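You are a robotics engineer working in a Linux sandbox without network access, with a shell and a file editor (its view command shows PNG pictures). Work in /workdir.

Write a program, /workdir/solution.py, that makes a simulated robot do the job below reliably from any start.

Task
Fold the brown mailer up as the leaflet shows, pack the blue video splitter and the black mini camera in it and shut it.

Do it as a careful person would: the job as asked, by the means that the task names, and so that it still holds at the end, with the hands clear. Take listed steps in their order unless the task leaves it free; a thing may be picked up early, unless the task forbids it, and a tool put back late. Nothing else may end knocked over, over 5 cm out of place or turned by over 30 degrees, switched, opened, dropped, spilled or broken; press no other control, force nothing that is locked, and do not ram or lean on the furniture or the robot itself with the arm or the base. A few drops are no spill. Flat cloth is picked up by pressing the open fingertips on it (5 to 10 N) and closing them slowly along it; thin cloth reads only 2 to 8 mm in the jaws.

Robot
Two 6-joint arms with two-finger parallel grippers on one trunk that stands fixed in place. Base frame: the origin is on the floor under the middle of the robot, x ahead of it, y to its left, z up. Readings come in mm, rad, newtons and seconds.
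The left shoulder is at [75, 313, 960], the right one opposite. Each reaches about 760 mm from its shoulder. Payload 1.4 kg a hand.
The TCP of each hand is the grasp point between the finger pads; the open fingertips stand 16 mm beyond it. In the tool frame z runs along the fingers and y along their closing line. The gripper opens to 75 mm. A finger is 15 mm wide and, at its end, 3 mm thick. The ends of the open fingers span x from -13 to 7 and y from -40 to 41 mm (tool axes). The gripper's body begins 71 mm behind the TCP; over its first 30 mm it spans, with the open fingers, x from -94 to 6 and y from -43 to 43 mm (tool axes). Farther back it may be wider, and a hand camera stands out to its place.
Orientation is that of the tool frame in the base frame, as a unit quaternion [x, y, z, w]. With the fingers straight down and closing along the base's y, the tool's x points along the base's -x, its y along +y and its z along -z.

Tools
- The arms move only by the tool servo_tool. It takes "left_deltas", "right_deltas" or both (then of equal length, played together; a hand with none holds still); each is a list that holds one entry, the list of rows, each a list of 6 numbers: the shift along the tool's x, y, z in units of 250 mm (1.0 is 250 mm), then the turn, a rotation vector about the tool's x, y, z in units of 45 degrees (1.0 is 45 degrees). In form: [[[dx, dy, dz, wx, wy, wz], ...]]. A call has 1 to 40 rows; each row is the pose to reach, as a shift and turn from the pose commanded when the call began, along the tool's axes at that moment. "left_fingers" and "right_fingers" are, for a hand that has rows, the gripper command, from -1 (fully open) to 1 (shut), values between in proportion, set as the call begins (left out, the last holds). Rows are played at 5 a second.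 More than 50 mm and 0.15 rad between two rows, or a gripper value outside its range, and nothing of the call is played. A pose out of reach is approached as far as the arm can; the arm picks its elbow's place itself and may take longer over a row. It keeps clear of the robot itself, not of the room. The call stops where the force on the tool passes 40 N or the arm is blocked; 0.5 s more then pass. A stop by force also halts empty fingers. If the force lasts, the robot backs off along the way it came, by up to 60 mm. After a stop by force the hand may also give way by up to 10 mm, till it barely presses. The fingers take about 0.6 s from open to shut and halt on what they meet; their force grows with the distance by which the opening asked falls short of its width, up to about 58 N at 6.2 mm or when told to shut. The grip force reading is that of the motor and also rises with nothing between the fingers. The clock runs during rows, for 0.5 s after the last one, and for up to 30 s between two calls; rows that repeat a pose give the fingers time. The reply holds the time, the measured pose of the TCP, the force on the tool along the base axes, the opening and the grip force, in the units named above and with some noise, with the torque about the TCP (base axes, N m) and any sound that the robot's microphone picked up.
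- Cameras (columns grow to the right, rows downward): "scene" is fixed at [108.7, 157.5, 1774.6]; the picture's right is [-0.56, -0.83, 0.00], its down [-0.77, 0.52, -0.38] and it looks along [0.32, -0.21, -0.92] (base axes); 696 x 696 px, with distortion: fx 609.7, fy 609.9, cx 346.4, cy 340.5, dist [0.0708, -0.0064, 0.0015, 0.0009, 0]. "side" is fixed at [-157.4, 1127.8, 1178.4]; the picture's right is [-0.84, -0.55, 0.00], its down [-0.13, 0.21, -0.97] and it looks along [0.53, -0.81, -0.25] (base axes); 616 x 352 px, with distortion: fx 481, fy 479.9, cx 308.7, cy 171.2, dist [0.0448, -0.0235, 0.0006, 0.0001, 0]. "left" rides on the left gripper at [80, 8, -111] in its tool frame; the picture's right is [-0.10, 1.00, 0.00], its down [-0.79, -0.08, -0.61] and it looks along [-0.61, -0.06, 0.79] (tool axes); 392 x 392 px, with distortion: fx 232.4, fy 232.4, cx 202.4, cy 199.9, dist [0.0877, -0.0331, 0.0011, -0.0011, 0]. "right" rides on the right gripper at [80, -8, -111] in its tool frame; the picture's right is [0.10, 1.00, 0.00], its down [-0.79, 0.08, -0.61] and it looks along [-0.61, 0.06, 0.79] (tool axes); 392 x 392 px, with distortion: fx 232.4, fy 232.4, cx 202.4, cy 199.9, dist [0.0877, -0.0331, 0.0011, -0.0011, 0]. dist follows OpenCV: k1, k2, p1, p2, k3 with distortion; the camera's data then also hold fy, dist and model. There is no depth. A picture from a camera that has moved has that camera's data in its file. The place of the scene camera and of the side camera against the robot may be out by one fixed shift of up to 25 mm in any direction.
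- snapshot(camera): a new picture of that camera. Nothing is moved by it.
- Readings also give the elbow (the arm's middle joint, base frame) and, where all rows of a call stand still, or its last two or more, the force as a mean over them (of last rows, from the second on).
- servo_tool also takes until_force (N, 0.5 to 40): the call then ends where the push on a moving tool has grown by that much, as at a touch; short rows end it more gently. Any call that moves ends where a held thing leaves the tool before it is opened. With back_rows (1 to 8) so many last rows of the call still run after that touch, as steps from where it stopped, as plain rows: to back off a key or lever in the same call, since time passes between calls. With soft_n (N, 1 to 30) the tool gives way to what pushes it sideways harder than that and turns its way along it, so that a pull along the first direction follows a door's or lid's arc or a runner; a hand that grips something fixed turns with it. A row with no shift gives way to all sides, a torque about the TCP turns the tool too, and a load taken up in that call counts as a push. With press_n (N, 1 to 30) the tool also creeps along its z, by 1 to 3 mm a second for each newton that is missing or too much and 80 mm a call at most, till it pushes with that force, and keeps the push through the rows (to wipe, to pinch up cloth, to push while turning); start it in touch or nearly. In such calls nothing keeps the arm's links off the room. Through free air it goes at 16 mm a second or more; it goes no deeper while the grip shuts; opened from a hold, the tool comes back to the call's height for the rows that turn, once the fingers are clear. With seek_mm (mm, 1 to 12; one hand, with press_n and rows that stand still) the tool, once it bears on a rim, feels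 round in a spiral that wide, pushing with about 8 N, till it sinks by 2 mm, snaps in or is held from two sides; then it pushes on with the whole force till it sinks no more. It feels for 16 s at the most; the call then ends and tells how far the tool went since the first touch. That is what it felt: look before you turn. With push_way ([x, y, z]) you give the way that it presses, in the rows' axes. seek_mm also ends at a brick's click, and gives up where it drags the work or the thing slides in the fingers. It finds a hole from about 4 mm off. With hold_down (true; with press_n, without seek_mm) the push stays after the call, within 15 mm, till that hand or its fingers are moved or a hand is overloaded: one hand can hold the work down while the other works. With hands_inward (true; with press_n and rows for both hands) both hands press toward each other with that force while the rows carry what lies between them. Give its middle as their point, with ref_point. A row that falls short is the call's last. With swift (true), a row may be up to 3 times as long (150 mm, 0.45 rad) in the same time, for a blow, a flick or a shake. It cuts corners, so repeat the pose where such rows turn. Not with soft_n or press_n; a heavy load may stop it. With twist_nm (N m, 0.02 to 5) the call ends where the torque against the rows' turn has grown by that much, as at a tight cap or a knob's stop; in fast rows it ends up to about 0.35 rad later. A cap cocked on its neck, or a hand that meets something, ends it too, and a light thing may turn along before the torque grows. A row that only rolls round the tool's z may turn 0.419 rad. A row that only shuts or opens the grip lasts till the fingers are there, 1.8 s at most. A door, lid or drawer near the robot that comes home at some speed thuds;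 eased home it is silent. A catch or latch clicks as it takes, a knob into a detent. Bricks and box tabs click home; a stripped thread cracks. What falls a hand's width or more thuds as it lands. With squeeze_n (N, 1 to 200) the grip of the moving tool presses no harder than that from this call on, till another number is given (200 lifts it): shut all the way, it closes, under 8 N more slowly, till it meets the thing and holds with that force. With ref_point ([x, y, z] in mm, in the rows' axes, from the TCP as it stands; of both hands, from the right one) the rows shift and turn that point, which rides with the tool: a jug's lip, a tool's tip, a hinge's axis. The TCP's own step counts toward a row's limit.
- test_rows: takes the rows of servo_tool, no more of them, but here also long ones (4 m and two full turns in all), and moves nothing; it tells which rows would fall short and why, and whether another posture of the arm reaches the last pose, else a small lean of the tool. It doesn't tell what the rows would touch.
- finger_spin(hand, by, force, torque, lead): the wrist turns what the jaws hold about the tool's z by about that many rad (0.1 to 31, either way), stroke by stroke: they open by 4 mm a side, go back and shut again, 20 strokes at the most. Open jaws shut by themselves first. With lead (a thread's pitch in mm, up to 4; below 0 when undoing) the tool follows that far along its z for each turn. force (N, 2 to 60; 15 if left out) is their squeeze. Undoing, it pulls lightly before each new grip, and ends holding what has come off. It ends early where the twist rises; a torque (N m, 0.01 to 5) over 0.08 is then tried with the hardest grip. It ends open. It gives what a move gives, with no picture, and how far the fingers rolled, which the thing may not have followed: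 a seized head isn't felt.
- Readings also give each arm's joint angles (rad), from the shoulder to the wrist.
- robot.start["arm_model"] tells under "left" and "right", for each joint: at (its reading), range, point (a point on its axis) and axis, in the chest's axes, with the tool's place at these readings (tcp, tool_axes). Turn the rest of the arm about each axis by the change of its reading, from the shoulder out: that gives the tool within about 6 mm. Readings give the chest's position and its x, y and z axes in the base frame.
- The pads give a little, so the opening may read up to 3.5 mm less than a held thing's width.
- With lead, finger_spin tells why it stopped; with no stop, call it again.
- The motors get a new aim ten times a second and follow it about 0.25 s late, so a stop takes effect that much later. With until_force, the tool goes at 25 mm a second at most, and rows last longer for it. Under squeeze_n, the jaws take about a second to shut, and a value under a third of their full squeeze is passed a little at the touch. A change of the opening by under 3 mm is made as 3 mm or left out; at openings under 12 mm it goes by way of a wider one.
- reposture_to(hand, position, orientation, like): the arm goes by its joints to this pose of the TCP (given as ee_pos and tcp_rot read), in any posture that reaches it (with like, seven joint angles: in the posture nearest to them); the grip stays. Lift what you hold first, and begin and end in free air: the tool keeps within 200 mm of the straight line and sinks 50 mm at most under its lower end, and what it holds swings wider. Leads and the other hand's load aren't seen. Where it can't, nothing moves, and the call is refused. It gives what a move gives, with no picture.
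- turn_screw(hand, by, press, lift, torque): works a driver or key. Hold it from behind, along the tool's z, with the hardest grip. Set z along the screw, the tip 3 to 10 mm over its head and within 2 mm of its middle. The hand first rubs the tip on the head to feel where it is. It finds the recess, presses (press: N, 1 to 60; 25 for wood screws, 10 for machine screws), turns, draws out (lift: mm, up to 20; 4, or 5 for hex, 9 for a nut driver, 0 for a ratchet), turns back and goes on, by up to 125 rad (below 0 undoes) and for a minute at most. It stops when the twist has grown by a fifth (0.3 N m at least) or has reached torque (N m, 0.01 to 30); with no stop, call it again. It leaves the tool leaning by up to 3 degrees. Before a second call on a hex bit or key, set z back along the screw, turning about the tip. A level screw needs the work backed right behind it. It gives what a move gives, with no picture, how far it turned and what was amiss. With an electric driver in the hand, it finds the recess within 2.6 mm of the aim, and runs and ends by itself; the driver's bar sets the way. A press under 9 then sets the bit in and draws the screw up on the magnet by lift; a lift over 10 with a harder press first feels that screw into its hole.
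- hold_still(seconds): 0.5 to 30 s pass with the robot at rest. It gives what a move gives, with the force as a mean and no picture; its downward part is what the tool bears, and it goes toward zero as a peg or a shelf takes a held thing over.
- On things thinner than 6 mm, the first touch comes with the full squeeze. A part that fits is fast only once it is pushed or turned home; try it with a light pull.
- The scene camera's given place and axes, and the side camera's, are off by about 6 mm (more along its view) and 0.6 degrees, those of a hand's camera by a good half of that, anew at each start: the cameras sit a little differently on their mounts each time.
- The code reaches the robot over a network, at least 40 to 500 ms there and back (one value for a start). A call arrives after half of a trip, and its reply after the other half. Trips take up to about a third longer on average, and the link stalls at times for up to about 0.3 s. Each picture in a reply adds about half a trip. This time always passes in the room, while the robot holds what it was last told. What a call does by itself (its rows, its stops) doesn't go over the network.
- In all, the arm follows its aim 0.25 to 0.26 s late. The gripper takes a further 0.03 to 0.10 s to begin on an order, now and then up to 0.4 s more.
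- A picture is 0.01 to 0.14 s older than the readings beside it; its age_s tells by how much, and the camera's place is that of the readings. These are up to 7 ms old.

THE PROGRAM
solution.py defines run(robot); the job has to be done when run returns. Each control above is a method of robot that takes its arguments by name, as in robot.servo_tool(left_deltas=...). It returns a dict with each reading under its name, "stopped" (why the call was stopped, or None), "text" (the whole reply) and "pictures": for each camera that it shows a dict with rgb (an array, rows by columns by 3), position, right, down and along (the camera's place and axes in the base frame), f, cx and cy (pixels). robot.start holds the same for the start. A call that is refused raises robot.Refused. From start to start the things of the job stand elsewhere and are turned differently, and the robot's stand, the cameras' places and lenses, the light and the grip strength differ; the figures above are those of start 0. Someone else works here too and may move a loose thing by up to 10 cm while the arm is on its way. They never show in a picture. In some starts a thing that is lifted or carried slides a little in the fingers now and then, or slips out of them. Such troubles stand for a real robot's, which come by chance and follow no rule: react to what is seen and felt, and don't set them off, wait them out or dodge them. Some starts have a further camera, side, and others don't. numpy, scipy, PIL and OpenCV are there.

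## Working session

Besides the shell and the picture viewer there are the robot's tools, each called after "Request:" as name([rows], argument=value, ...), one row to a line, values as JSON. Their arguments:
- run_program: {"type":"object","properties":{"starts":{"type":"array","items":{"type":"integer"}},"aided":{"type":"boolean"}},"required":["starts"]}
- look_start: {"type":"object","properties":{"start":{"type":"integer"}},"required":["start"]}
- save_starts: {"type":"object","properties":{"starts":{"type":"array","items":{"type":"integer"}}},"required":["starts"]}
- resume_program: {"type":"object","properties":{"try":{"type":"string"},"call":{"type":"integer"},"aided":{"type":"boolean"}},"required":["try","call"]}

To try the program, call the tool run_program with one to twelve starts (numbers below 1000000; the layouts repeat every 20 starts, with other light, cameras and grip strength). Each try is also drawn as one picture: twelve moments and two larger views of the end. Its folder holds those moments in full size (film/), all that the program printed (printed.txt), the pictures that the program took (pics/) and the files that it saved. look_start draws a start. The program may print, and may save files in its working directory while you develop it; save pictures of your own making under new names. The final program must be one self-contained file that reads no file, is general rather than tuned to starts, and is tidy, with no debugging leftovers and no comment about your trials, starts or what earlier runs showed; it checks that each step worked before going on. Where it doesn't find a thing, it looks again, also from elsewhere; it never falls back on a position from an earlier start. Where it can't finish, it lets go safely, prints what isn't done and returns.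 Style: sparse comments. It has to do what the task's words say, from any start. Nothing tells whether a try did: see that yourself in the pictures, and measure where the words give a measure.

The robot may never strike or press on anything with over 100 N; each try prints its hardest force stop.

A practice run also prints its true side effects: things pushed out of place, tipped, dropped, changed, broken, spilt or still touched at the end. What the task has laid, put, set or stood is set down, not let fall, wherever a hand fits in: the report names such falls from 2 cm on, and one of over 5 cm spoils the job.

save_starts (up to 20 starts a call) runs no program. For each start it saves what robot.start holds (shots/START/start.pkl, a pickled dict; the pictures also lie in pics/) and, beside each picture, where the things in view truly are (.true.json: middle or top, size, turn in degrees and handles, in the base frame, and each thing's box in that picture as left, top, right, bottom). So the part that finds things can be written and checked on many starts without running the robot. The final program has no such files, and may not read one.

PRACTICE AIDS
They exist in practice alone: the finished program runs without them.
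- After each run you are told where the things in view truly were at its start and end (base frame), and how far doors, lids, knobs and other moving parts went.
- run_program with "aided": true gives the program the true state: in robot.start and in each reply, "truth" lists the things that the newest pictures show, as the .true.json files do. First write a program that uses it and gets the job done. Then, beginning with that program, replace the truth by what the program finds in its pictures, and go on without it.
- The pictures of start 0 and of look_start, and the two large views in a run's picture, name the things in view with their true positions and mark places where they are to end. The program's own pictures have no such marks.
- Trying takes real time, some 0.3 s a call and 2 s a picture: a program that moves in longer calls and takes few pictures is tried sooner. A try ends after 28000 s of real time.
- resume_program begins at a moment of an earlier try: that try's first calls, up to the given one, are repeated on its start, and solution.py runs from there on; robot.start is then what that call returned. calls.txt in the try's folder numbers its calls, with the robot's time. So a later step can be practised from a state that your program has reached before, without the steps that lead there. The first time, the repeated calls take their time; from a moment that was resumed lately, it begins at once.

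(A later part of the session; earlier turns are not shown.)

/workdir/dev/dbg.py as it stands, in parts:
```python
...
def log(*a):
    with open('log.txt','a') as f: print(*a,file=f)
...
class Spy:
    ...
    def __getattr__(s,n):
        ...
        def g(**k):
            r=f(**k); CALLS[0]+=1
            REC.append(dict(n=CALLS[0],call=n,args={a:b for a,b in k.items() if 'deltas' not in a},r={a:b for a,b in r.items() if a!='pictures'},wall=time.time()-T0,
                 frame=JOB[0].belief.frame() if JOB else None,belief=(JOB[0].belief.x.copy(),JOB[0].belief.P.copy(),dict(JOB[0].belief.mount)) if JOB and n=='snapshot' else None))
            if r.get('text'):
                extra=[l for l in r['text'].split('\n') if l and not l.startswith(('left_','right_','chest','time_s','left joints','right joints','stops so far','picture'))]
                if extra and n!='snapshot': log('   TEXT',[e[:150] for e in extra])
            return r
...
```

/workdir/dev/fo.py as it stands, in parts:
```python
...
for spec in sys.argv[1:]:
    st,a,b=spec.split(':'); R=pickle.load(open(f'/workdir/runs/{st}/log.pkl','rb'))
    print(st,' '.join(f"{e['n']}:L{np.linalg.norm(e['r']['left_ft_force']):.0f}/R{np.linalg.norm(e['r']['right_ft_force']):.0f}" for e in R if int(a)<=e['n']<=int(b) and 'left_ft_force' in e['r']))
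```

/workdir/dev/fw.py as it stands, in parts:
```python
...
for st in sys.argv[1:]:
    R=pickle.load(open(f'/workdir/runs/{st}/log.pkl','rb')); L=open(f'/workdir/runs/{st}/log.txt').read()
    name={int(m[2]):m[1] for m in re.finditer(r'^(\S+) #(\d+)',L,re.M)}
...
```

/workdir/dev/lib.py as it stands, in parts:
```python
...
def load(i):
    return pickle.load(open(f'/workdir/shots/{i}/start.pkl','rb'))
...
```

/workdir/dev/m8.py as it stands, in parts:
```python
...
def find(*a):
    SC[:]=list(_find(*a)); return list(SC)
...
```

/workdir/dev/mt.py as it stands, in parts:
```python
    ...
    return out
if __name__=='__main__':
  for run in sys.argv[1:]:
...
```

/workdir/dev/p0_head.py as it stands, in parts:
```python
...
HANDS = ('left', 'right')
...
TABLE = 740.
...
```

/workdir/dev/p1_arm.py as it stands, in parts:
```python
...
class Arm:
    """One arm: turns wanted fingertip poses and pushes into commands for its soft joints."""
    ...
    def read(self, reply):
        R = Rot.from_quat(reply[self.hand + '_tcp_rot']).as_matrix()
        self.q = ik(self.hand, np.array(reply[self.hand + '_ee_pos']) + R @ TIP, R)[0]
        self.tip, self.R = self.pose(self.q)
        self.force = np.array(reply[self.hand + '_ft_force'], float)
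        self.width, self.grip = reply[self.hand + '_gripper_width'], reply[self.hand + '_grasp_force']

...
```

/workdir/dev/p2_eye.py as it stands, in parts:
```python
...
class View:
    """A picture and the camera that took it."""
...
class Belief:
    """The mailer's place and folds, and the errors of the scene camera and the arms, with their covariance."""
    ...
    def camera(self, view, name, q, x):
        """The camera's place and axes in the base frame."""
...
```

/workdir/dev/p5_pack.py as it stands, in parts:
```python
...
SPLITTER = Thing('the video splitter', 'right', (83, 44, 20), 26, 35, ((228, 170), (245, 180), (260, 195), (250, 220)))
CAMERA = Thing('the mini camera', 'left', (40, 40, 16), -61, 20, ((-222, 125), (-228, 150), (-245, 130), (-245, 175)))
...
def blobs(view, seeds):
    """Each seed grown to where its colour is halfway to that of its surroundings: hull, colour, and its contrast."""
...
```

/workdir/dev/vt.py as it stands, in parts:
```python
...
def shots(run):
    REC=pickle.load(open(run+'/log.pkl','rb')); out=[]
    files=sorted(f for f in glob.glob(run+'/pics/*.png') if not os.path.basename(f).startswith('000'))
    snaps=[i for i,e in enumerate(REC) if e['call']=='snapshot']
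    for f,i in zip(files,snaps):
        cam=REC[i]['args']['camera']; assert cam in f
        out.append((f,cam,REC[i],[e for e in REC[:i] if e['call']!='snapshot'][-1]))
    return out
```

View /tmp/a.png

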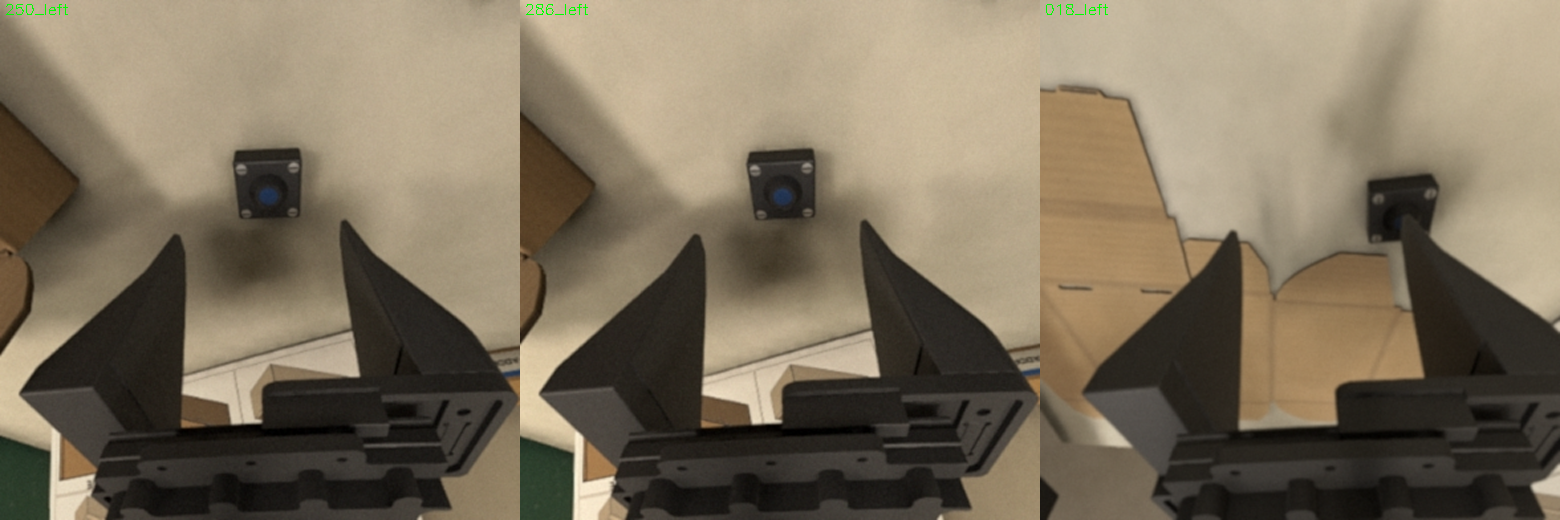

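```bash
cd /workdir/dev; cat lib.py | head -30; cat > ft.py <<'E'
import json,numpy as np,cv2,pickle,sys,re,glob
for f in ('p0_head','p1_arm','p2_eye','p3_base','p4_fold','p5_pack'): exec(open(f+'.py').read())
def cases(run):
    R=pickle.load(open(run+'/log.pkl','rb')); snaps=[e for e in R if e['call']=='snapshot']
    pics=sorted(p for p in glob.glob(run+'/pics/*.png') if not p.split('/')[-1].startswith('000'))
    L=open(run+'/log.txt').read().split('\n')
    # pair snapshots with pictures by position
    out=[]
    for p in pics:
        n=int(p.split('/')[-1][:3]); out.append((n,p))
    return R,snaps,out
if __name__=='__main__':
    run='/workdir/runs/'+sys.argv[1]; R,snaps,out=cases(run)
    print(len(snaps),len(out))
    k=[n for n,_ in out].index(int(sys.argv[2])); e=snaps[k]; p=out[k][1]; name=e['args']['camera']
    j=json.load(open(p[:-4]+'.json')); j['rgb']=cv2.imread(p)[...,::-1]; view=View(j)
    b=Belief(); b.x,b.P,b.mount=e['belief']
    prev=[r for r in R if r['n']<e['n'] and name+'_ee_pos' in r['r']]
    q=Arm(name,prev[-1]['r']).q if name in HANDS else None
    eye,axes=b.camera(view,name,q,b.x); thing=CAMERA if sys.argv[3]=='c' else SPLITTER
    print(list(find(view,eye,axes,thing,TABLE)))
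    top=view.rgb.max(2); ims=[]
    for level in (.25,.4,.56):
        seed=(top<level*np.percentile(top,85))&(view.warm<.5); im=j['rgb'][...,::-1].copy(); im[seed]=im[seed]//2+(0,0,100)
        im=cv2.resize(im,None,fx=3,fy=3)
        for hull,c,con in blobs(view,seed): cv2.polylines(im,[(hull*3+1).astype(np.int32)],True,(0,255,0),1); print(level,c,con,cv2.contourArea(hull))
        ims.append(im[150:750,300:900])
    cv2.imwrite('/tmp/a.png',np.hstack(ims)); print(np.percentile(top,85),view.warm[130:150,185:195].mean())
E
python3 ft.py 032_start217 250 c
```

```text
import numpy as np, cv2, pickle, json, glob, os
def load(i):
    return pickle.load(open(f'/workdir/shots/{i}/start.pkl','rb'))
def truth(i):
    out={}
    for f in sorted(glob.glob(f'/workdir/shots/{i}/pics/*.true.json')):
        for t in json.load(open(f))['things']: out.setdefault(t['name'],t)
    return out
def project(c,P):
    P=np.asarray(P,float); d=P-np.asarray(c['position'])
    z=d@np.asarray(c['along']); x=d@np.asarray(c['right'])/z; y=d@np.asarray(c['down'])/z
    k1,k2,p1,p2,k3=c.get('dist',[0]*5); r2=x*x+y*y
    s=1+k1*r2+k2*r2*r2+k3*r2**3
    xd=x*s+2*p1*x*y+p2*(r2+2*x*x); yd=y*s+p1*(r2+2*y*y)+2*p2*x*y
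    return np.stack([c['f']*xd+c['cx'],c.get('fy',c['f'])*yd+c['cy']],-1)
def rect(c,o,u,v,ur,vr,s=2):
    U,V=np.meshgrid(np.arange(ur[0],ur[1],np.sign(ur[1]-ur[0])/s),np.arange(vr[0],vr[1],np.sign(vr[1]-vr[0])/s))
    P=np.asarray(o)+U[...,None]*np.asarray(u)+V[...,None]*np.asarray(v)
    p=project(c,P).astype(np.float32)
    return cv2.remap(c['rgb'],p[...,0],p[...,1],cv2.INTER_CUBIC)
def save(n,im): cv2.imwrite(n,im[...,::-1] if im.ndim==3 else im)
def loadpic(f):
    c=json.load(open(f.replace('.png','.json'))); c['rgb']=cv2.imread(f)[...,::-1].copy(); return c
def ray(c,px):
    K=np.array([[c['f'],0,c['cx']],[0,c.get('fy',c['f']),c['cy']],[0,0,1]])
    n=cv2.undistortPoints(np.array(px,float).reshape(-1,1,2),K,np.array(c.get('dist',[0]*5),float)).reshape(-1,2)
    d=n[:,:1]*np.array(c['right'])+n[:,1:]*np.array(c['down'])+np.array(c['along'])
    return d/np.linalg.norm(d,axis=1)[:,None]
def tri(obs):
    A=np.zeros((3,3));b=np.zeros(3)
61 61
[(np.float64(0.7269242867352358), array([528.24931757, 275.68419279,  59.98344312]))]
0.25 [40.81299  36.645393 29.633549] 3.343818 681.4400109862909
0.25 [35.980453 33.55516  30.386578] 2.038235 1804.440802154597
0.25 [26.32238  23.899996 20.648048] 2.6393104 489.10009765625
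0.4 [50.36352  47.03344  40.441917] 1.7829155 5147.341352996882
0.4 [66.277695 58.277332 44.8091  ] 1.2141515 689.5202500152518
0.4 [43.051517 58.71688  40.92672 ] 4.147888 2266.240377221089
0.56 [43.203644 58.825333 41.02703 ] 3.8177962 2248.040386650544
184.56387 0.13168387
```

View /tmp/a.png

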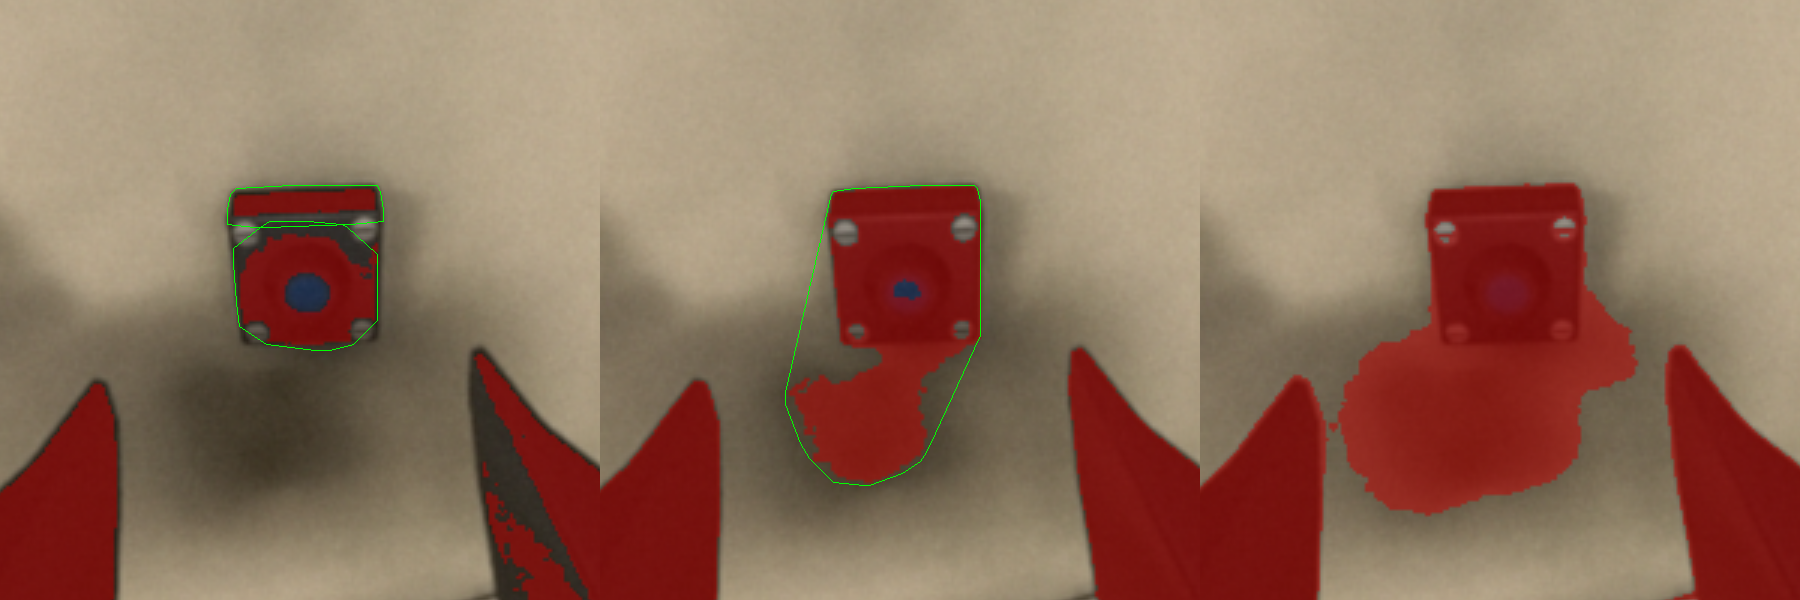

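```bash
cd /workdir/dev; wc -l p*.py m8.py dbg.py; cat p0_head.py p1_arm.py p2_eye.py
```

```text
   52 p0_head.py
  202 p1_arm.py
  298 p2_eye.py
  160 p3_base.py
  173 p3_job.py
  173 p3_old.py
  284 p4_fold.py
  223 p5_pack.py
  115 p6_lid.py
   45 p7_job.py
   63 m8.py
   81 dbg.py
 1869 total
import re
from collections import namedtuple
from contextlib import suppress
from itertools import product

import cv2
import numpy as np
from scipy.optimize import least_squares, minimize
from scipy.spatial.transform import Rotation as Rot

HANDS = ('left', 'right')
SIGN = {'left': 1, 'right': -1}
DOWN = np.diag([-1., 1, -1])
TIP = np.array([0., 0, 16])
TABLE = 740.


class Failed(Exception):
    """The job cannot be finished."""


class Upset(Exception):
    """A step has to begin anew."""


def vec(*a):
    return np.array(a, float)


def ex(w):
    return Rot.from_rotvec(w).as_matrix()


def rv(R):
    return Rot.from_matrix(R).as_rotvec()


def rx(a):
    c, s = np.cos(np.radians(a)), np.sin(np.radians(a))
    return np.array([[1, 0, 0], [0, c, -s], [0, s, c]])


def ry(a):
    c, s = np.cos(np.radians(a)), np.sin(np.radians(a))
    return np.array([[c, 0, s], [0, 1, 0], [-s, 0, c]])


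def rz(a):
    c, s = np.cos(np.radians(a)), np.sin(np.radians(a))
    return np.array([[c, -s, 0], [s, c, 0], [0, 0, 1]])


# ---------------------------------------------------------------- arms

LOW = vec(-2.583, -1.536, 0.035, -1.536, 0.035, -2.059)
HIGH = vec(3.019, 2.059, 3.054, 1.536, 3.107, 2.059)
STIFF = vec(80, 80, 80, 10, 10, 10) * 1000           # N mm per rad
DEAD = np.radians([.25, .72, .48, .4, .3, .33])      # joint friction, as an angle
WRIST = vec(-44, 0, -166.3)


def fk(hand, q):
    """Fingertip, orientation, joint points and joint axes."""
    s, d = SIGN[hand], np.degrees(q)
    foot = vec(60, 300 * s, 960)
    R = rz(-s * d[0])
    across, shoulder = R[:, 1], foot + R @ (20, 0, 0)
    R = R @ ry(d[1])
    elbow = shoulder + R @ (0, 0, 264)
    R = R @ ry(d[2] - 90)
    knuckle = elbow + R @ (245, 0, 60)
    R = R @ ry(d[3] - 90)
    wrist, fifth = knuckle + R @ (0, 0, -74), s * R[:, 0]
    R = R @ rx(s * (d[4] - 90)) @ rz(s * d[5])
    axes = np.array([(0, 0, -s), across, across, across, fifth, s * R[:, 2]])
    R = R @ DOWN
    return wrist + R @ (TIP - WRIST), R, np.array([foot, shoulder, elbow, knuckle, wrist, wrist]), axes


def ik(hand, tip, R):
    """Joint angles and how far they stay from their ends (rad)."""
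    s = SIGN[hand]
    w = tip + R @ (WRIST - TIP) - (60, 300 * s, 960)
    azimuth = np.arctan2(w[1], w[0])
    M = rz(-np.degrees(azimuth)) @ R @ DOWN
    pitch, yaw, roll = np.arctan2(M[0, 2], M[2, 2]), -np.arcsin(np.clip(M[1, 2], -1, 1)), np.arctan2(M[1, 0], M[1, 1])
    x, z = np.hypot(w[0], w[1]) - 20 + 74 * np.sin(pitch), w[2] + 74 * np.cos(pitch)
    fore = np.hypot(245, 60)
    c = (x * x + z * z - 264 ** 2 - fore ** 2) / (2 * 264 * fore)
    bend = np.arccos(np.clip(c, -1, 1))
    q2 = np.arctan2(x, z) - np.arctan2(fore * np.sin(bend), 264 + fore * np.cos(bend))
    q3 = bend + np.arctan2(60, 245)
    q = vec(-s * azimuth, q2, q3, pitch + np.pi - q2 - q3, np.pi / 2 + s * yaw, s * roll)
    return q, min((q - LOW).min(), (HIGH - q).min(), (1 - c) * 5)


def jacobian(hand, q):
    tip, _, points, axes = fk(hand, q)
    return np.c_[np.cross(axes, tip - points), axes].T


def between(a, b, share):
    return a[0] + (b[0] - a[0]) * share, a[1] @ ex(rv(a[1].T @ b[1]) * share)


class Arm:
    """One arm: turns wanted fingertip poses and pushes into commands for its soft joints."""

    def __init__(self, hand, reply):
        self.hand, self.offset, self.slack = hand, np.zeros(6), np.zeros(3)
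        self.read(reply)
        self.halt()
        self.lose(0, 0)

    def pose(self, q):
        tip, R = fk(self.hand, q + self.offset)[:2]
        return tip + self.slack, R

    def read(self, reply):
        R = Rot.from_quat(reply[self.hand + '_tcp_rot']).as_matrix()
        self.q = ik(self.hand, np.array(reply[self.hand + '_ee_pos']) + R @ TIP, R)[0]
        self.tip, self.R = self.pose(self.q)
        self.force = np.array(reply[self.hand + '_ft_force'], float)
        self.width, self.grip = reply[self.hand + '_gripper_width'], reply[self.hand + '_grasp_force']

    def halt(self):
        self.aim, self.q_aim, self.drag = (self.tip, self.R, np.zeros(6)), self.q, np.zeros(6)

    def lever(self):
        """How a shift and turn of the base frame moves the tool."""
        return np.block([[np.eye(3), np.cross(np.eye(3), self.tip).T], [np.zeros((3, 3)), np.eye(3)]])

    def spread(self, shift, turn):
        back = np.linalg.inv(self.lever())
        return back @ np.diag(np.repeat((shift, turn), 3) ** 2) @ back.T

    def lose(self, shift, turn, sent=None):
        """The command has jumped to about this pose, or else the measured one."""
        self.sent, self.doubt = sent or fk(self.hand, self.q)[:2], self.spread(shift, turn)

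    def anchor(self):
        """Hanging free, the arm shows where its command truly is."""
        if not self.aim[2].any():
            (p, R), (p0, R0), H = fk(self.hand, self.q)[:2], fk(self.hand, self.q_aim)[:2], self.lever()
            if np.linalg.norm(p - p0) > 18:
                self.doubt = self.doubt + self.spread(20, .06)
            gain = self.doubt @ H.T @ np.linalg.inv(H @ self.doubt @ H.T + np.diag(np.repeat((2.2, .008), 3) ** 2))
            shift, turn = np.split(gain @ np.r_[p - p0, rv(R @ R0.T)], 2)
            self.doubt = self.doubt - gain @ H @ self.doubt
            self.sent = ex(turn) @ (self.sent[0] - p) + p + shift + np.cross(turn, p), ex(turn) @ self.sent[1]

    def correct(self, error):
        self.offset, self.slack = np.radians(error[:6]), error[6:9].copy()
        self.tip, self.R = self.pose(self.q)
        self.aim = (*self.pose(self.q_aim), self.aim[2])

    def plan(self, way, step, turn):
        """Wanted (tip, R, push) for every row."""
        rows, (p0, R0, f0) = [], self.aim
        for p, R, f, *own in way:
            w, f = rv(R0.T @ R), np.r_[f, 0, 0, 0][:6]
            n = max(np.linalg.norm(p - p0) / (own[0] if own else step), np.linalg.norm(w) / turn,
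                    np.linalg.norm((f - f0)[:3]) / 5, 1)
            n = int(np.ceil(n - 1e-3))
            rows += [(p0 + (p - p0) * k / n, R0 @ ex(w * k / n), f0 + (f - f0) * k / n) for k in range(1, n + 1)]
            p0, R0, f0 = p, R, f
        return rows

    def command(self, row):
        q = ik(self.hand, row[0] - self.slack, row[1])[0] - self.offset
        self.drag = np.clip(self.drag + (q - self.q_aim) / np.radians(.15), -1, 1)
        self.aim, self.q_aim = row, q
        q = q + DEAD * self.drag + jacobian(self.hand, q).T @ row[2] / STIFF
        return fk(self.hand, np.clip(q, LOW + .02, HIGH - .02))[:2]

    def delta(self, pose, since):
        (p, R), (p0, R0) = pose, since
        return np.r_[R0.T @ (p - R @ TIP - p0 + R0 @ TIP) / 250, rv(R0.T @ R) / (np.pi / 4)]


class Body:
    def __init__(self, robot):
        self.robot, self.reply = robot, robot.start
        self.arm = {h: Arm(h, robot.start) for h in HANDS}
        self.clicks, self.slackened = 0, []

    def take(self, reply):
        self.reply = reply
        for arm in self.arm.values():
            arm.read(reply)

    def move(self, ways, jaws=None, step=42, turn=.12, rest=0, **options):
        """Plays ways of (tip, R, push) for one hand or both."""
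        while self.slackened:
            arm = self.arm[self.slackened.pop()]
            held, arm.aim = arm.aim, (*arm.aim[:2], np.zeros(6))
            if held[2].any():
                self.move({arm.hand: [held]})
        ways = {**{h: [self.arm[h].aim] for h in jaws or {}}, **ways}
        rows = {h: self.arm[h].plan(way, step, turn) for h, way in ways.items()}
        rows = {h: [self.arm[h].aim] + r + r[-1:] * (max(map(len, rows.values())) + rest - len(r)) for h, r in rows.items()}
        played = [(0, {h: self.arm[h].sent for h in rows})]
        for k in range(1, max(map(len, rows.values()))):
            last, now = played[-1][1], {h: self.arm[h].command(rows[h][k]) for h in rows}
            d = np.array([self.arm[h].delta(now[h], last[h]) for h in rows])
            n = int(max(np.linalg.norm(d[:, :3], axis=1).max() / .19, np.linalg.norm(d[:, 3:], axis=1).max() / .18)) + 1
            played += [(k, {h: between(last[h], now[h], j / n) for h in rows}) for j in range(1, n + 1)]
        for first in range(0, len(played) - 1, 40):
            part, args = played[first:first + 41], dict(options)
            for h in rows:
                arm = self.arm[h]
                args[h + '_deltas'] = [[arm.delta(row[h], arm.sent).tolist() for _, row in part[1:]]]
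                if jaws and h in jaws:
                    args[h + '_fingers'] = float(np.clip(1 - jaws[h] / 37.5, -1, 1))
                arm.sent = part[-1][1][h]
            self.take(self.robot.servo_tool(**args))
            text = self.reply['text']
            self.clicks += text.count('click')
            if self.reply['stopped']:
                self.slackened = [h for h in HANDS if h not in rows]
                for h, arm in self.arm.items():
                    arm.lose(4, .015)
                    if h in rows:
                        arm.halt()
                row = re.search(r'stopped in row (\d+).*left the tool', text)
                if not row:
                    raise Upset
                k = part[min(int(row[1]), len(part) - 1)][0]
                return self.move({h: r[min(k, len(r) - 1 - rest):len(r) - rest] for h, r in rows.items()},
                                 jaws, step, turn, rest, **options)
            barred = re.search(r'(\w+) hand out of reach.*row (\d+): the arm would meet.*short by ([\d.]+) mm', text)
            if barred:
                return self.give_up(rows, *part[min(int(barred[2]), len(part) - 1) - 1:][:2], barred[1], float(barred[3]))
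            for h in rows:
                arm = self.arm[h]
                if h + ' hand out of reach' in text:
                    arm.lose(8, .04, arm.sent if np.linalg.norm(arm.sent[0] - arm.tip) < 25 or arm.aim[2].any() else None)

    def give_up(self, rows, reached, barred, hand, short):
        """The robot ended the call between these two rows, to keep clear of itself."""
        share = np.clip(1 - short / (np.linalg.norm(barred[1][hand][0] - reached[1][hand][0]) + .1), 0, 1)
        for h, way in rows.items():
            self.arm[h].command(way[min(reached[0], barred[0] - 1)])
            self.arm[h].lose(4, .02, between(reached[1][h], barred[1][h], share))
        if any(np.linalg.norm(way[-1][0] - self.arm[h].aim[0]) > 12 for h, way in rows.items()):
            raise Upset

    def wait(self, seconds):
        self.take(self.robot.hold_still(seconds=seconds))

    def look(self, camera):
        return self.robot.snapshot(camera=camera)['pictures'][camera]




# ---------------------------------------------------------------- the mailer's shape

U, V, Z = np.eye(3)
CARD = 3.


def blank():
    """Each panel: parent, the way it lies from its crease, and its outline, which begins with that crease."""
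    wall = lambda s: [(-105, 59 * s), (105, 59 * s), (105, 127 * s), (-105, 127 * s)]
    corner = [(92, 285), (89.5, 293.5), (84, 300), (75, 303)]
    panels = {'base': (None, V, [(-108.5, -59), (108.5, -59), (108.5, 59), (-108.5, 59)]),
              'front': ('base', -V, wall(-1)), 'back': ('base', V, wall(1)),
              'lid': ('back', V, [(-97, 127), (97, 127), (97, 241.3), (-97, 241.3)]),
              'flap': ('lid', V, [(-92, 241.3), (92, 241.3)] + corner + [(-u, v) for u, v in corner[::-1]])}
    for h, s in (('left', -1), ('right', 1)):
        put = lambda points, t=1: [(u * s, v * t) for u, v in points]
        ear = [(105, 125.5), (105, 62), (155, 62), (159, 66), (159, 110), (133, 124)]
        panels[h + ' front ear'] = ('front', s * U, put(ear, -1))
        panels[h + ' back ear'] = ('back', s * U, put(ear))
        panels[h + ' wing'] = ('lid', s * U, put([(97, 235), (97, 130), (112, 133), (128, 143), (143, 158.5), (156, 179), (156, 214)]))
        panels[h + ' outer'] = ('base', s * U, put([(108.5, 59.4), (108.5, -59.4), (176.3, -59.4), (176.3, 59.4)]))
        panels[h + ' top'] = (h + ' outer', s * U, put([(176.3, 55), (176.3, -55), (183.1, -55), (183.1, 55)]))
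        panels[h + ' inner'] = (h + ' top', s * U, put([(183.1, 55), (183.1, -55), (249.5, -54), (249.5, 54)]))
    return {k: (parent, way, np.array([(u, v, CARD / 2) for u, v in outline])) for k, (parent, way, outline) in panels.items()}


PANELS = blank()
NAMES = list(PANELS)
SLOTS = [np.array([(s * u, t * v, CARD / 2) for u, v in ((99.5, 20), (104, 20), (104, 43), (99.5, 43))])
         for s in (-1, 1) for t in (-1, 1)]


def hinged(folds):
    """Turn and shift of each panel from its place in the flat blank."""
    poses = {}
    for a, (name, (parent, way, outline)) in zip(folds, PANELS.items()):
        R, t = poses[parent] if parent else (np.eye(3), np.zeros(3))
        fold = rx(a * way[1]) if way[1] else ry(-a * way[0])
        poses[name] = R @ fold, t + R @ (outline[0] - fold @ outline[0])
    return np.array([p[0] for p in poses.values()]), np.array([p[1] for p in poses.values()])


def sides(outline):
    """Start, end and outward normal of each side of a convex outline."""
    a, b = outline, np.roll(outline, -1, 0)
    n = np.cross(b - a, Z) / np.linalg.norm(b - a, axis=1)[:, None]
    return a, b, n * np.sign(((a - outline.mean(0)) * n).sum(1))[:, None]


def inside(outline, points, margin=0.):
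    a, _, n = sides(outline)
    return (points @ n.T - (a * n).sum(1)).max(-1) < margin


def marks(gap=5.):
    """Points along all edges: panel, place, outward normal, and the panel that folds there (-1 on a cut edge)."""
    rows = []
    for k, (name, (parent, _, outline)) in enumerate(PANELS.items()):
        for shape, sign in [(outline, 1)] + [(slot, -1) for slot in SLOTS if not parent]:
            for a, b, n in zip(*sides(shape)):
                count = round(np.linalg.norm(b - a) / gap)
                for p in a + (b - a) * (np.arange(count)[:, None] + .5) / max(count, 1):
                    joined = [j for j, other in enumerate(PANELS.values()) if j != k and inside(other[2], p + .5 * n)]
                    if not (name == 'front' and abs(p[0]) < 12 and p[1] < -100):
                        rows.append((k, p, sign * n, max(k, joined[0]) if joined else -1))
    return [np.array(column) for column in zip(*rows)]


OWNER, PLACE, OUTWARD, CREASE = marks()


# ---------------------------------------------------------------- seeing

class View:
    """A picture and the camera that took it."""

    def __init__(self, picture):
        self.eye = np.array(picture['position'], float)
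        self.axes = Rot.from_matrix(np.array([picture[k] for k in ('right', 'down', 'along')]).T).as_matrix()
        self.focal, self.middle = vec(picture['f'], picture.get('fy', picture['f'])), vec(picture['cx'], picture['cy'])
        self.dist = np.array(picture.get('dist', [0] * 5), float)
        self.rgb = cv2.GaussianBlur(picture['rgb'].astype(np.float32), (0, 0), .7)
        self.size = vec(*self.rgb.shape[1::-1])
        self.light = np.log(self.rgb.mean(2) + 8)
        self.warm = np.log((self.rgb[..., 0] + 8) / (self.rgb[..., 2] + 8))
        top = self.rgb.max(2)
        self.dark = top < .3 * np.percentile(top, 92)
        solid = cv2.morphologyEx(self.dark.astype(np.uint8), cv2.MORPH_OPEN, np.ones((7, 7)))
        self.hidden = cv2.dilate(solid, np.ones((9, 9))).astype(np.float32)
        self.tone = np.percentile(self.warm[self.hidden == 0], 85)

    def project(self, points, eye=None, axes=None):
        d = (points - (self.eye if eye is None else eye)) @ (self.axes if axes is None else axes)
        depth = np.maximum(d[..., 2], .3 * np.linalg.norm(d, axis=-1))
        x, y = d[..., 0] / depth, d[..., 1] / depth
        k1, k2, p1, p2 = self.dist[:4]
        r = np.minimum(x * x + y * y, 1.8)
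        s = 1 + k1 * r + k2 * r * r
        return self.middle + self.focal * np.stack([x * s + 2 * p1 * x * y + p2 * (r + 2 * x * x),
                                                    y * s + p1 * (r + 2 * y * y) + 2 * p2 * x * y], -1)

    def ground(self, pixel, z, eye, axes):
        ray = axes @ np.r_[cv2.undistortPoints(((pixel - self.middle) / self.focal)[None, None], np.eye(3), self.dist).ravel(), 1]
        return eye + ray * (z - eye[2]) / min(ray[2], -.01)

    def sample(self, image, pixels, border=0):
        p = pixels.astype(np.float32)
        return cv2.remap(image, p[..., 0], p[..., 1], cv2.INTER_LINEAR, borderValue=border)

    def table_end(self, eye, axes):
        """The y at which the bright table top ends on the right, or None."""
        x, y = np.meshgrid(np.arange(300, 640, 8.), np.arange(-100, -460, -3.), indexing='ij')
        pixels = self.project(np.stack([x, y, np.full(x.shape, TABLE)], -1), eye, axes)
        bright = self.sample(self.rgb.mean(2), np.clip(pixels, 0, self.size - 1))
        drop = np.median(bright[:, :-4] - bright[:, 4:], 0) / np.median(bright[:, :10])
        return y[0, 2 + drop.argmax()] if drop.max() > .25 else None

    def fingertip(self, guess):
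        x, y = int(guess[0]) - 16, int(guess[1]) - 14
        patch = cv2.resize(self.rgb[y:y + 36, x:x + 33].max(2), None, fx=4, fy=4, interpolation=cv2.INTER_CUBIC)
        mask = (patch < np.percentile(patch, (8, 70)).mean()).astype(np.uint8)
        mask = cv2.morphologyEx(mask, cv2.MORPH_OPEN, cv2.getStructuringElement(cv2.MORPH_ELLIPSE, (13, 13)))
        count, label = cv2.connectedComponents(mask)
        rows, columns = np.nonzero(label == np.bincount(label[-1], minlength=count + 1)[1:].argmax() + 1)
        near = (rows > rows.min(initial=999) + 4) & (rows < rows.min(initial=999) + 16)
        return vec(x + (columns[near].mean() + .5) / 4 - .5, y + rows.min() / 4 - .5) if near.any() else vec(0, 0)

    def edges(self, folds, eye, axes):
        """The marks in sight from eye, in the mailer's frame, and what lies round each."""
        R, t = hinged(folds)
        face = np.sign(((eye - t) * R[:, :, 2]).sum(1) - CARD / 2)
        flat = PLACE + Z * CARD / 2 * face[OWNER, None]
        points = np.einsum('nij,nj->ni', R[OWNER], flat) + t[OWNER]
        outward = np.einsum('nij,nj->ni', R[OWNER], OUTWARD)
        sight = points - eye
        far = np.linalg.norm(sight, axis=1)
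        pixels = self.project(points, eye, axes)
        k = np.flatnonzero((np.abs(np.r_[folds, 90])[CREASE] > 35) & (np.abs((sight * R[OWNER, :, 2]).sum(1)) > .1 * far)
                           & ((pixels > 4) & (pixels < self.size - 5)).all(1))
        covered, backed = np.zeros((2, len(k)), bool)
        rays = np.array([sight[k] + 2.5 * outward[k], sight[k] - 2.5 * outward[k]])
        for j, (_, _, outline) in enumerate(PANELS.values()):
            origin, way = (eye - t[j]) @ R[j], rays @ R[j]
            s = (CARD / 2 - origin[2]) / np.where(np.abs(way[..., 2]) < 1e-6, 1e-6, way[..., 2])
            hit = inside(outline, origin + s[..., None] * way) & (OWNER[k] != j) & (s > 0)
            covered |= hit[1] & (s[1] < 1) | hit[0] & (s[0] < 1 - 8 / far[k])
            backed |= hit[0]
        k, backed = k[~covered], backed[~covered]
        along = self.project(points[k] + np.cross(R[OWNER[k], :, 2], outward[k]), eye, axes) - pixels[k]
        normal = along[:, ::-1] * (1, -1) / (np.linalg.norm(along, axis=1)[:, None] + 1e-9)
        normal *= np.sign(((self.project(points[k] + outward[k], eye, axes) - pixels[k]) * normal).sum(1))[:, None]
        cut = (CREASE[k] < 0) & ((sight[k] * outward[k]).sum(1) < -.15 * far[k])
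        return Edges(k, flat[k], points[k], pixels[k], normal, backed, cut)

    def response(self, edges, span):
        """How much each place along each mark's normal looks like the end of a card face."""
        steps = np.arange(-span - 2, span + 2.1, .5)
        line = edges.pixels[:, None] + steps[:, None] * edges.normal[:, None]
        side = edges.normal[:, None, ::-1] * (1, -1)
        light, warm = (sum(self.sample(image, line + k * side) for k in (-1.2, 0, 1.2)) / 3 for image in (self.light, self.warm))
        dim, pale = light[:, 1:-7] - light[:, 7:-1], warm[:, 1:-7] - warm[:, 7:-1]
        brown = np.clip((np.maximum(warm[:, :-8], warm[:, 1:-7]) - self.tone + .42) / .2, 0, 1)
        value = np.where(edges.cut[:, None], np.maximum(dim, 0) / .5 + pale / .6, np.where(edges.backed[:, None], dim / .25, pale / .3))
        value = np.maximum(value, -dim / .25 * edges.backed[:, None])
        clear = self.sample(self.hidden, line, 1) < .1
        clear = clear[:, :-8] & clear[:, 8:]
        return steps[4:-4], np.tanh(np.maximum(value, 0)) * brown * clear, clear, brown


Edges = namedtuple('Edges', 'number flat points pixels normal backed cut')
POSE, FOLDS = slice(0, 3), slice(33, 33 + len(NAMES))
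ERRORS = {'scene': slice(3, 9), 'left': slice(9, 21), 'right': slice(21, 33)}
SLACK = vec(1.5, 1.5, 1.5, .4, .4, .4)


class Belief:
    """The mailer's place and folds, and the errors of the scene camera and the arms, with their covariance."""

    def __init__(self):
        arm = np.r_[.8, 1.2, 1.5, 2.2, 1.8, 2.5, SLACK]
        self.P = np.diag(np.r_[9, 9, 3, 14, 14, 16, .8, .8, .8, arm, arm, np.full(len(NAMES), .1)] ** 2)
        self.x = np.zeros(len(self.P))
        self.mount = {h: vec(80, 8 * SIGN[h], -111) for h in HANDS}

    def frame(self, x=None):
        x = self.x if x is None else x
        return vec(x[0], x[1], TABLE), rz(x[2])

    def fold(self, name):
        return self.x[FOLDS][NAMES.index(name)]

    def expect(self, folds, doubt=6):
        for name, angle in folds.items():
            self.reset(FOLDS.start + NAMES.index(name), angle, doubt)

    def reset(self, k, value, doubt):
        self.x[k], self.P[k], self.P[:, k] = value, 0, 0
        self.P[k, k] = np.diag(doubt ** 2) if isinstance(k, slice) else doubt ** 2

    def stir(self, shift, turn):
        self.P[POSE, POSE] += np.diag(vec(shift, shift, turn) ** 2)
        self.P[FOLDS, FOLDS] += np.diag(np.where(np.abs(self.x[FOLDS]) > 5, 1.5, .1))

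    def camera(self, view, name, q, x):
        """The camera's place and axes in the base frame."""
        error = x[ERRORS[name]]
        tilt = ex(np.radians(error[-3:]))
        if name == 'scene':
            return view.eye + error[:3], tilt @ view.axes
        tip, R = fk(name, q + np.radians(error[:6]))[:2]
        return tip + error[6:9] + tilt @ R @ (self.mount[name] - TIP), tilt @ R @ fk(name, q)[1].T @ view.axes

    def relative(self, view, name, q, x):
        (origin, turn), (eye, axes) = self.frame(x), self.camera(view, name, q, x)
        return turn.T @ (eye - origin), turn.T @ axes

    def gauge(self, view, h, q, width):
        """Finds where a hand's camera sits from its open fingertips."""
        axes = fk(h, q)[1].T @ view.axes
        tips = np.array([(6.6, s * (width / 2 + 1.9), 16) for s in (-1, 1)])
        seen = np.array([view.fingertip(p) for p in view.project(tips, self.mount[h], axes)])
        found = least_squares(lambda eye: (view.project(tips, eye, axes) - seen).ravel(), self.mount[h])
        good = np.abs(found.fun).max() < 1 and np.linalg.norm(found.x - self.mount[h]) < 14
        if good:
            self.mount[h] = found.x
        return good

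    def match(self, view, name, q, x):
        """Fits the edges from the guess x: the state, its covariance, and which marks were found and which in the open."""
        used = np.r_[POSE, ERRORS[name], FOLDS]
        prior, P = np.linalg.inv(self.P), self.P

        def image(x, edges):
            R, t = hinged(x[FOLDS])
            k = OWNER[edges.number]
            return view.project(np.einsum('nij,nj->ni', R[k], edges.flat) + t[k], *self.relative(view, name, q, x))

        for share in (1, .55, .3, .15, .08):
            edges = view.edges(x[FOLDS], *self.relative(view, name, q, x))
            if len(edges.number) < 12:
                return self.x, self.P, edges.number[:0], edges.number
            J = np.zeros((len(edges.number), len(x)))
            for k in used:
                J[:, k] = ((image(x + np.eye(len(x))[k] * .01, edges) - edges.pixels) * edges.normal).sum(1) * 100
            doubt = np.clip(np.sqrt(((J @ self.P) * J).sum(1)), 0, 14) * share
            steps, value, clear, _ = view.response(edges, int(2 * doubt.max()) + 3)
            move = np.zeros(len(x))
            for narrow in (1.2, .9, .7, .55, .45):
                width = np.hypot(doubt * narrow, 1.1)
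                like = value ** 3 * np.exp(-.5 * ((steps - (J @ move)[:, None]) / width[:, None]) ** 2)
                total = like.sum(1)
                weight = .3 * total / (total + .25) / (1.8 + .15 * width ** 2)
                P = np.linalg.inv(prior + J.T @ (J * weight[:, None]))
                move = P @ (J.T @ (weight * (like * steps).sum(1) / (total + 1e-9)) + prior @ (self.x - x))
            x = x + move
        near = np.abs(steps - (J @ move)[:, None]) <= 1.5
        return x, P, edges.number[(value * near).max(1) > .35], edges.number[(clear & near).any(1)]

    def sweep(self, view, name, q, shift, turn, best=3):
        """The likeliest places of the mailer within this shift and turn of the believed one."""
        edges = view.edges(self.x[FOLDS], *self.relative(view, name, q, self.x))
        keep = np.flatnonzero(~edges.backed)
        keep = keep[::len(keep) // 130 + 1]
        if len(keep) < 10:
            return []
        eye, axes = self.camera(view, name, q, self.x)
        step = max(shift / 22, 3)
        scale = view.focal[0] / np.linalg.norm(eye - self.frame()[0]) * step
        warm = cv2.GaussianBlur(np.clip(view.warm, view.tone - .4, view.tone), (0, 0), max(scale * .5, 1))
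        grid = np.arange(-shift, shift + 1, step)
        shifts = np.stack(np.meshgrid(grid, grid, [0]), -1).reshape(-1, 3)
        guesses = []
        for a in np.arange(-turn, turn + .1, step / 2.5):
            points = edges.points[keep] @ rz(self.x[2] + a).T + self.frame()[0]
            pixels = view.project(points + shifts[:, None], eye, axes)
            c, s = np.cos(np.radians(a)), np.sin(np.radians(a))
            across = edges.normal[keep] @ vec((c, -s), (s, c)) * (scale * .8 + 1)
            step_down = view.sample(warm, pixels - across) - view.sample(warm, pixels + across)
            score = (np.clip(step_down, -.1, .3) * (view.sample(view.hidden, pixels, 1) < .5)).sum(1)
            guesses.append((score.max(), *shifts[score.argmax(), :2], a))
        chosen = []
        for _, *move in sorted(guesses, reverse=True):
            if all(np.abs((np.array(move) - other) * (1, 1, 2.5)).max() > 2.5 * step for other in chosen):
                chosen.append(np.array(move))
        return [self.x + np.r_[move, np.zeros(len(self.x) - 3)] for move in chosen[:best]]

    def scan(self, view, name, q, x, panel, angles):
        """The angle of this panel's fold that explains the picture best, and by what lead over distant ones."""
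        x, seat, k, scores = x.copy(), self.relative(view, name, q, x), NAMES.index(panel), []
        for x[FOLDS.start + k] in angles:
            edges = view.edges(x[FOLDS], *seat)
            _, value, clear, brown = view.response(edges, 2) if len(edges.number) else np.zeros((4, 0, 1))
            score = value.max(1) - (1.35 - brown.max(1) - .15 * edges.backed) * clear.any(1)
            scores.append(score[CREASE[edges.number] != k].sum())
        best = np.argmax(scores + 4 * np.exp(-.5 * ((angles - self.fold(panel)) / 12) ** 2))
        return angles[best], scores[best] - max(np.array(scores)[np.abs(angles - angles[best]) > 14], default=0)
```

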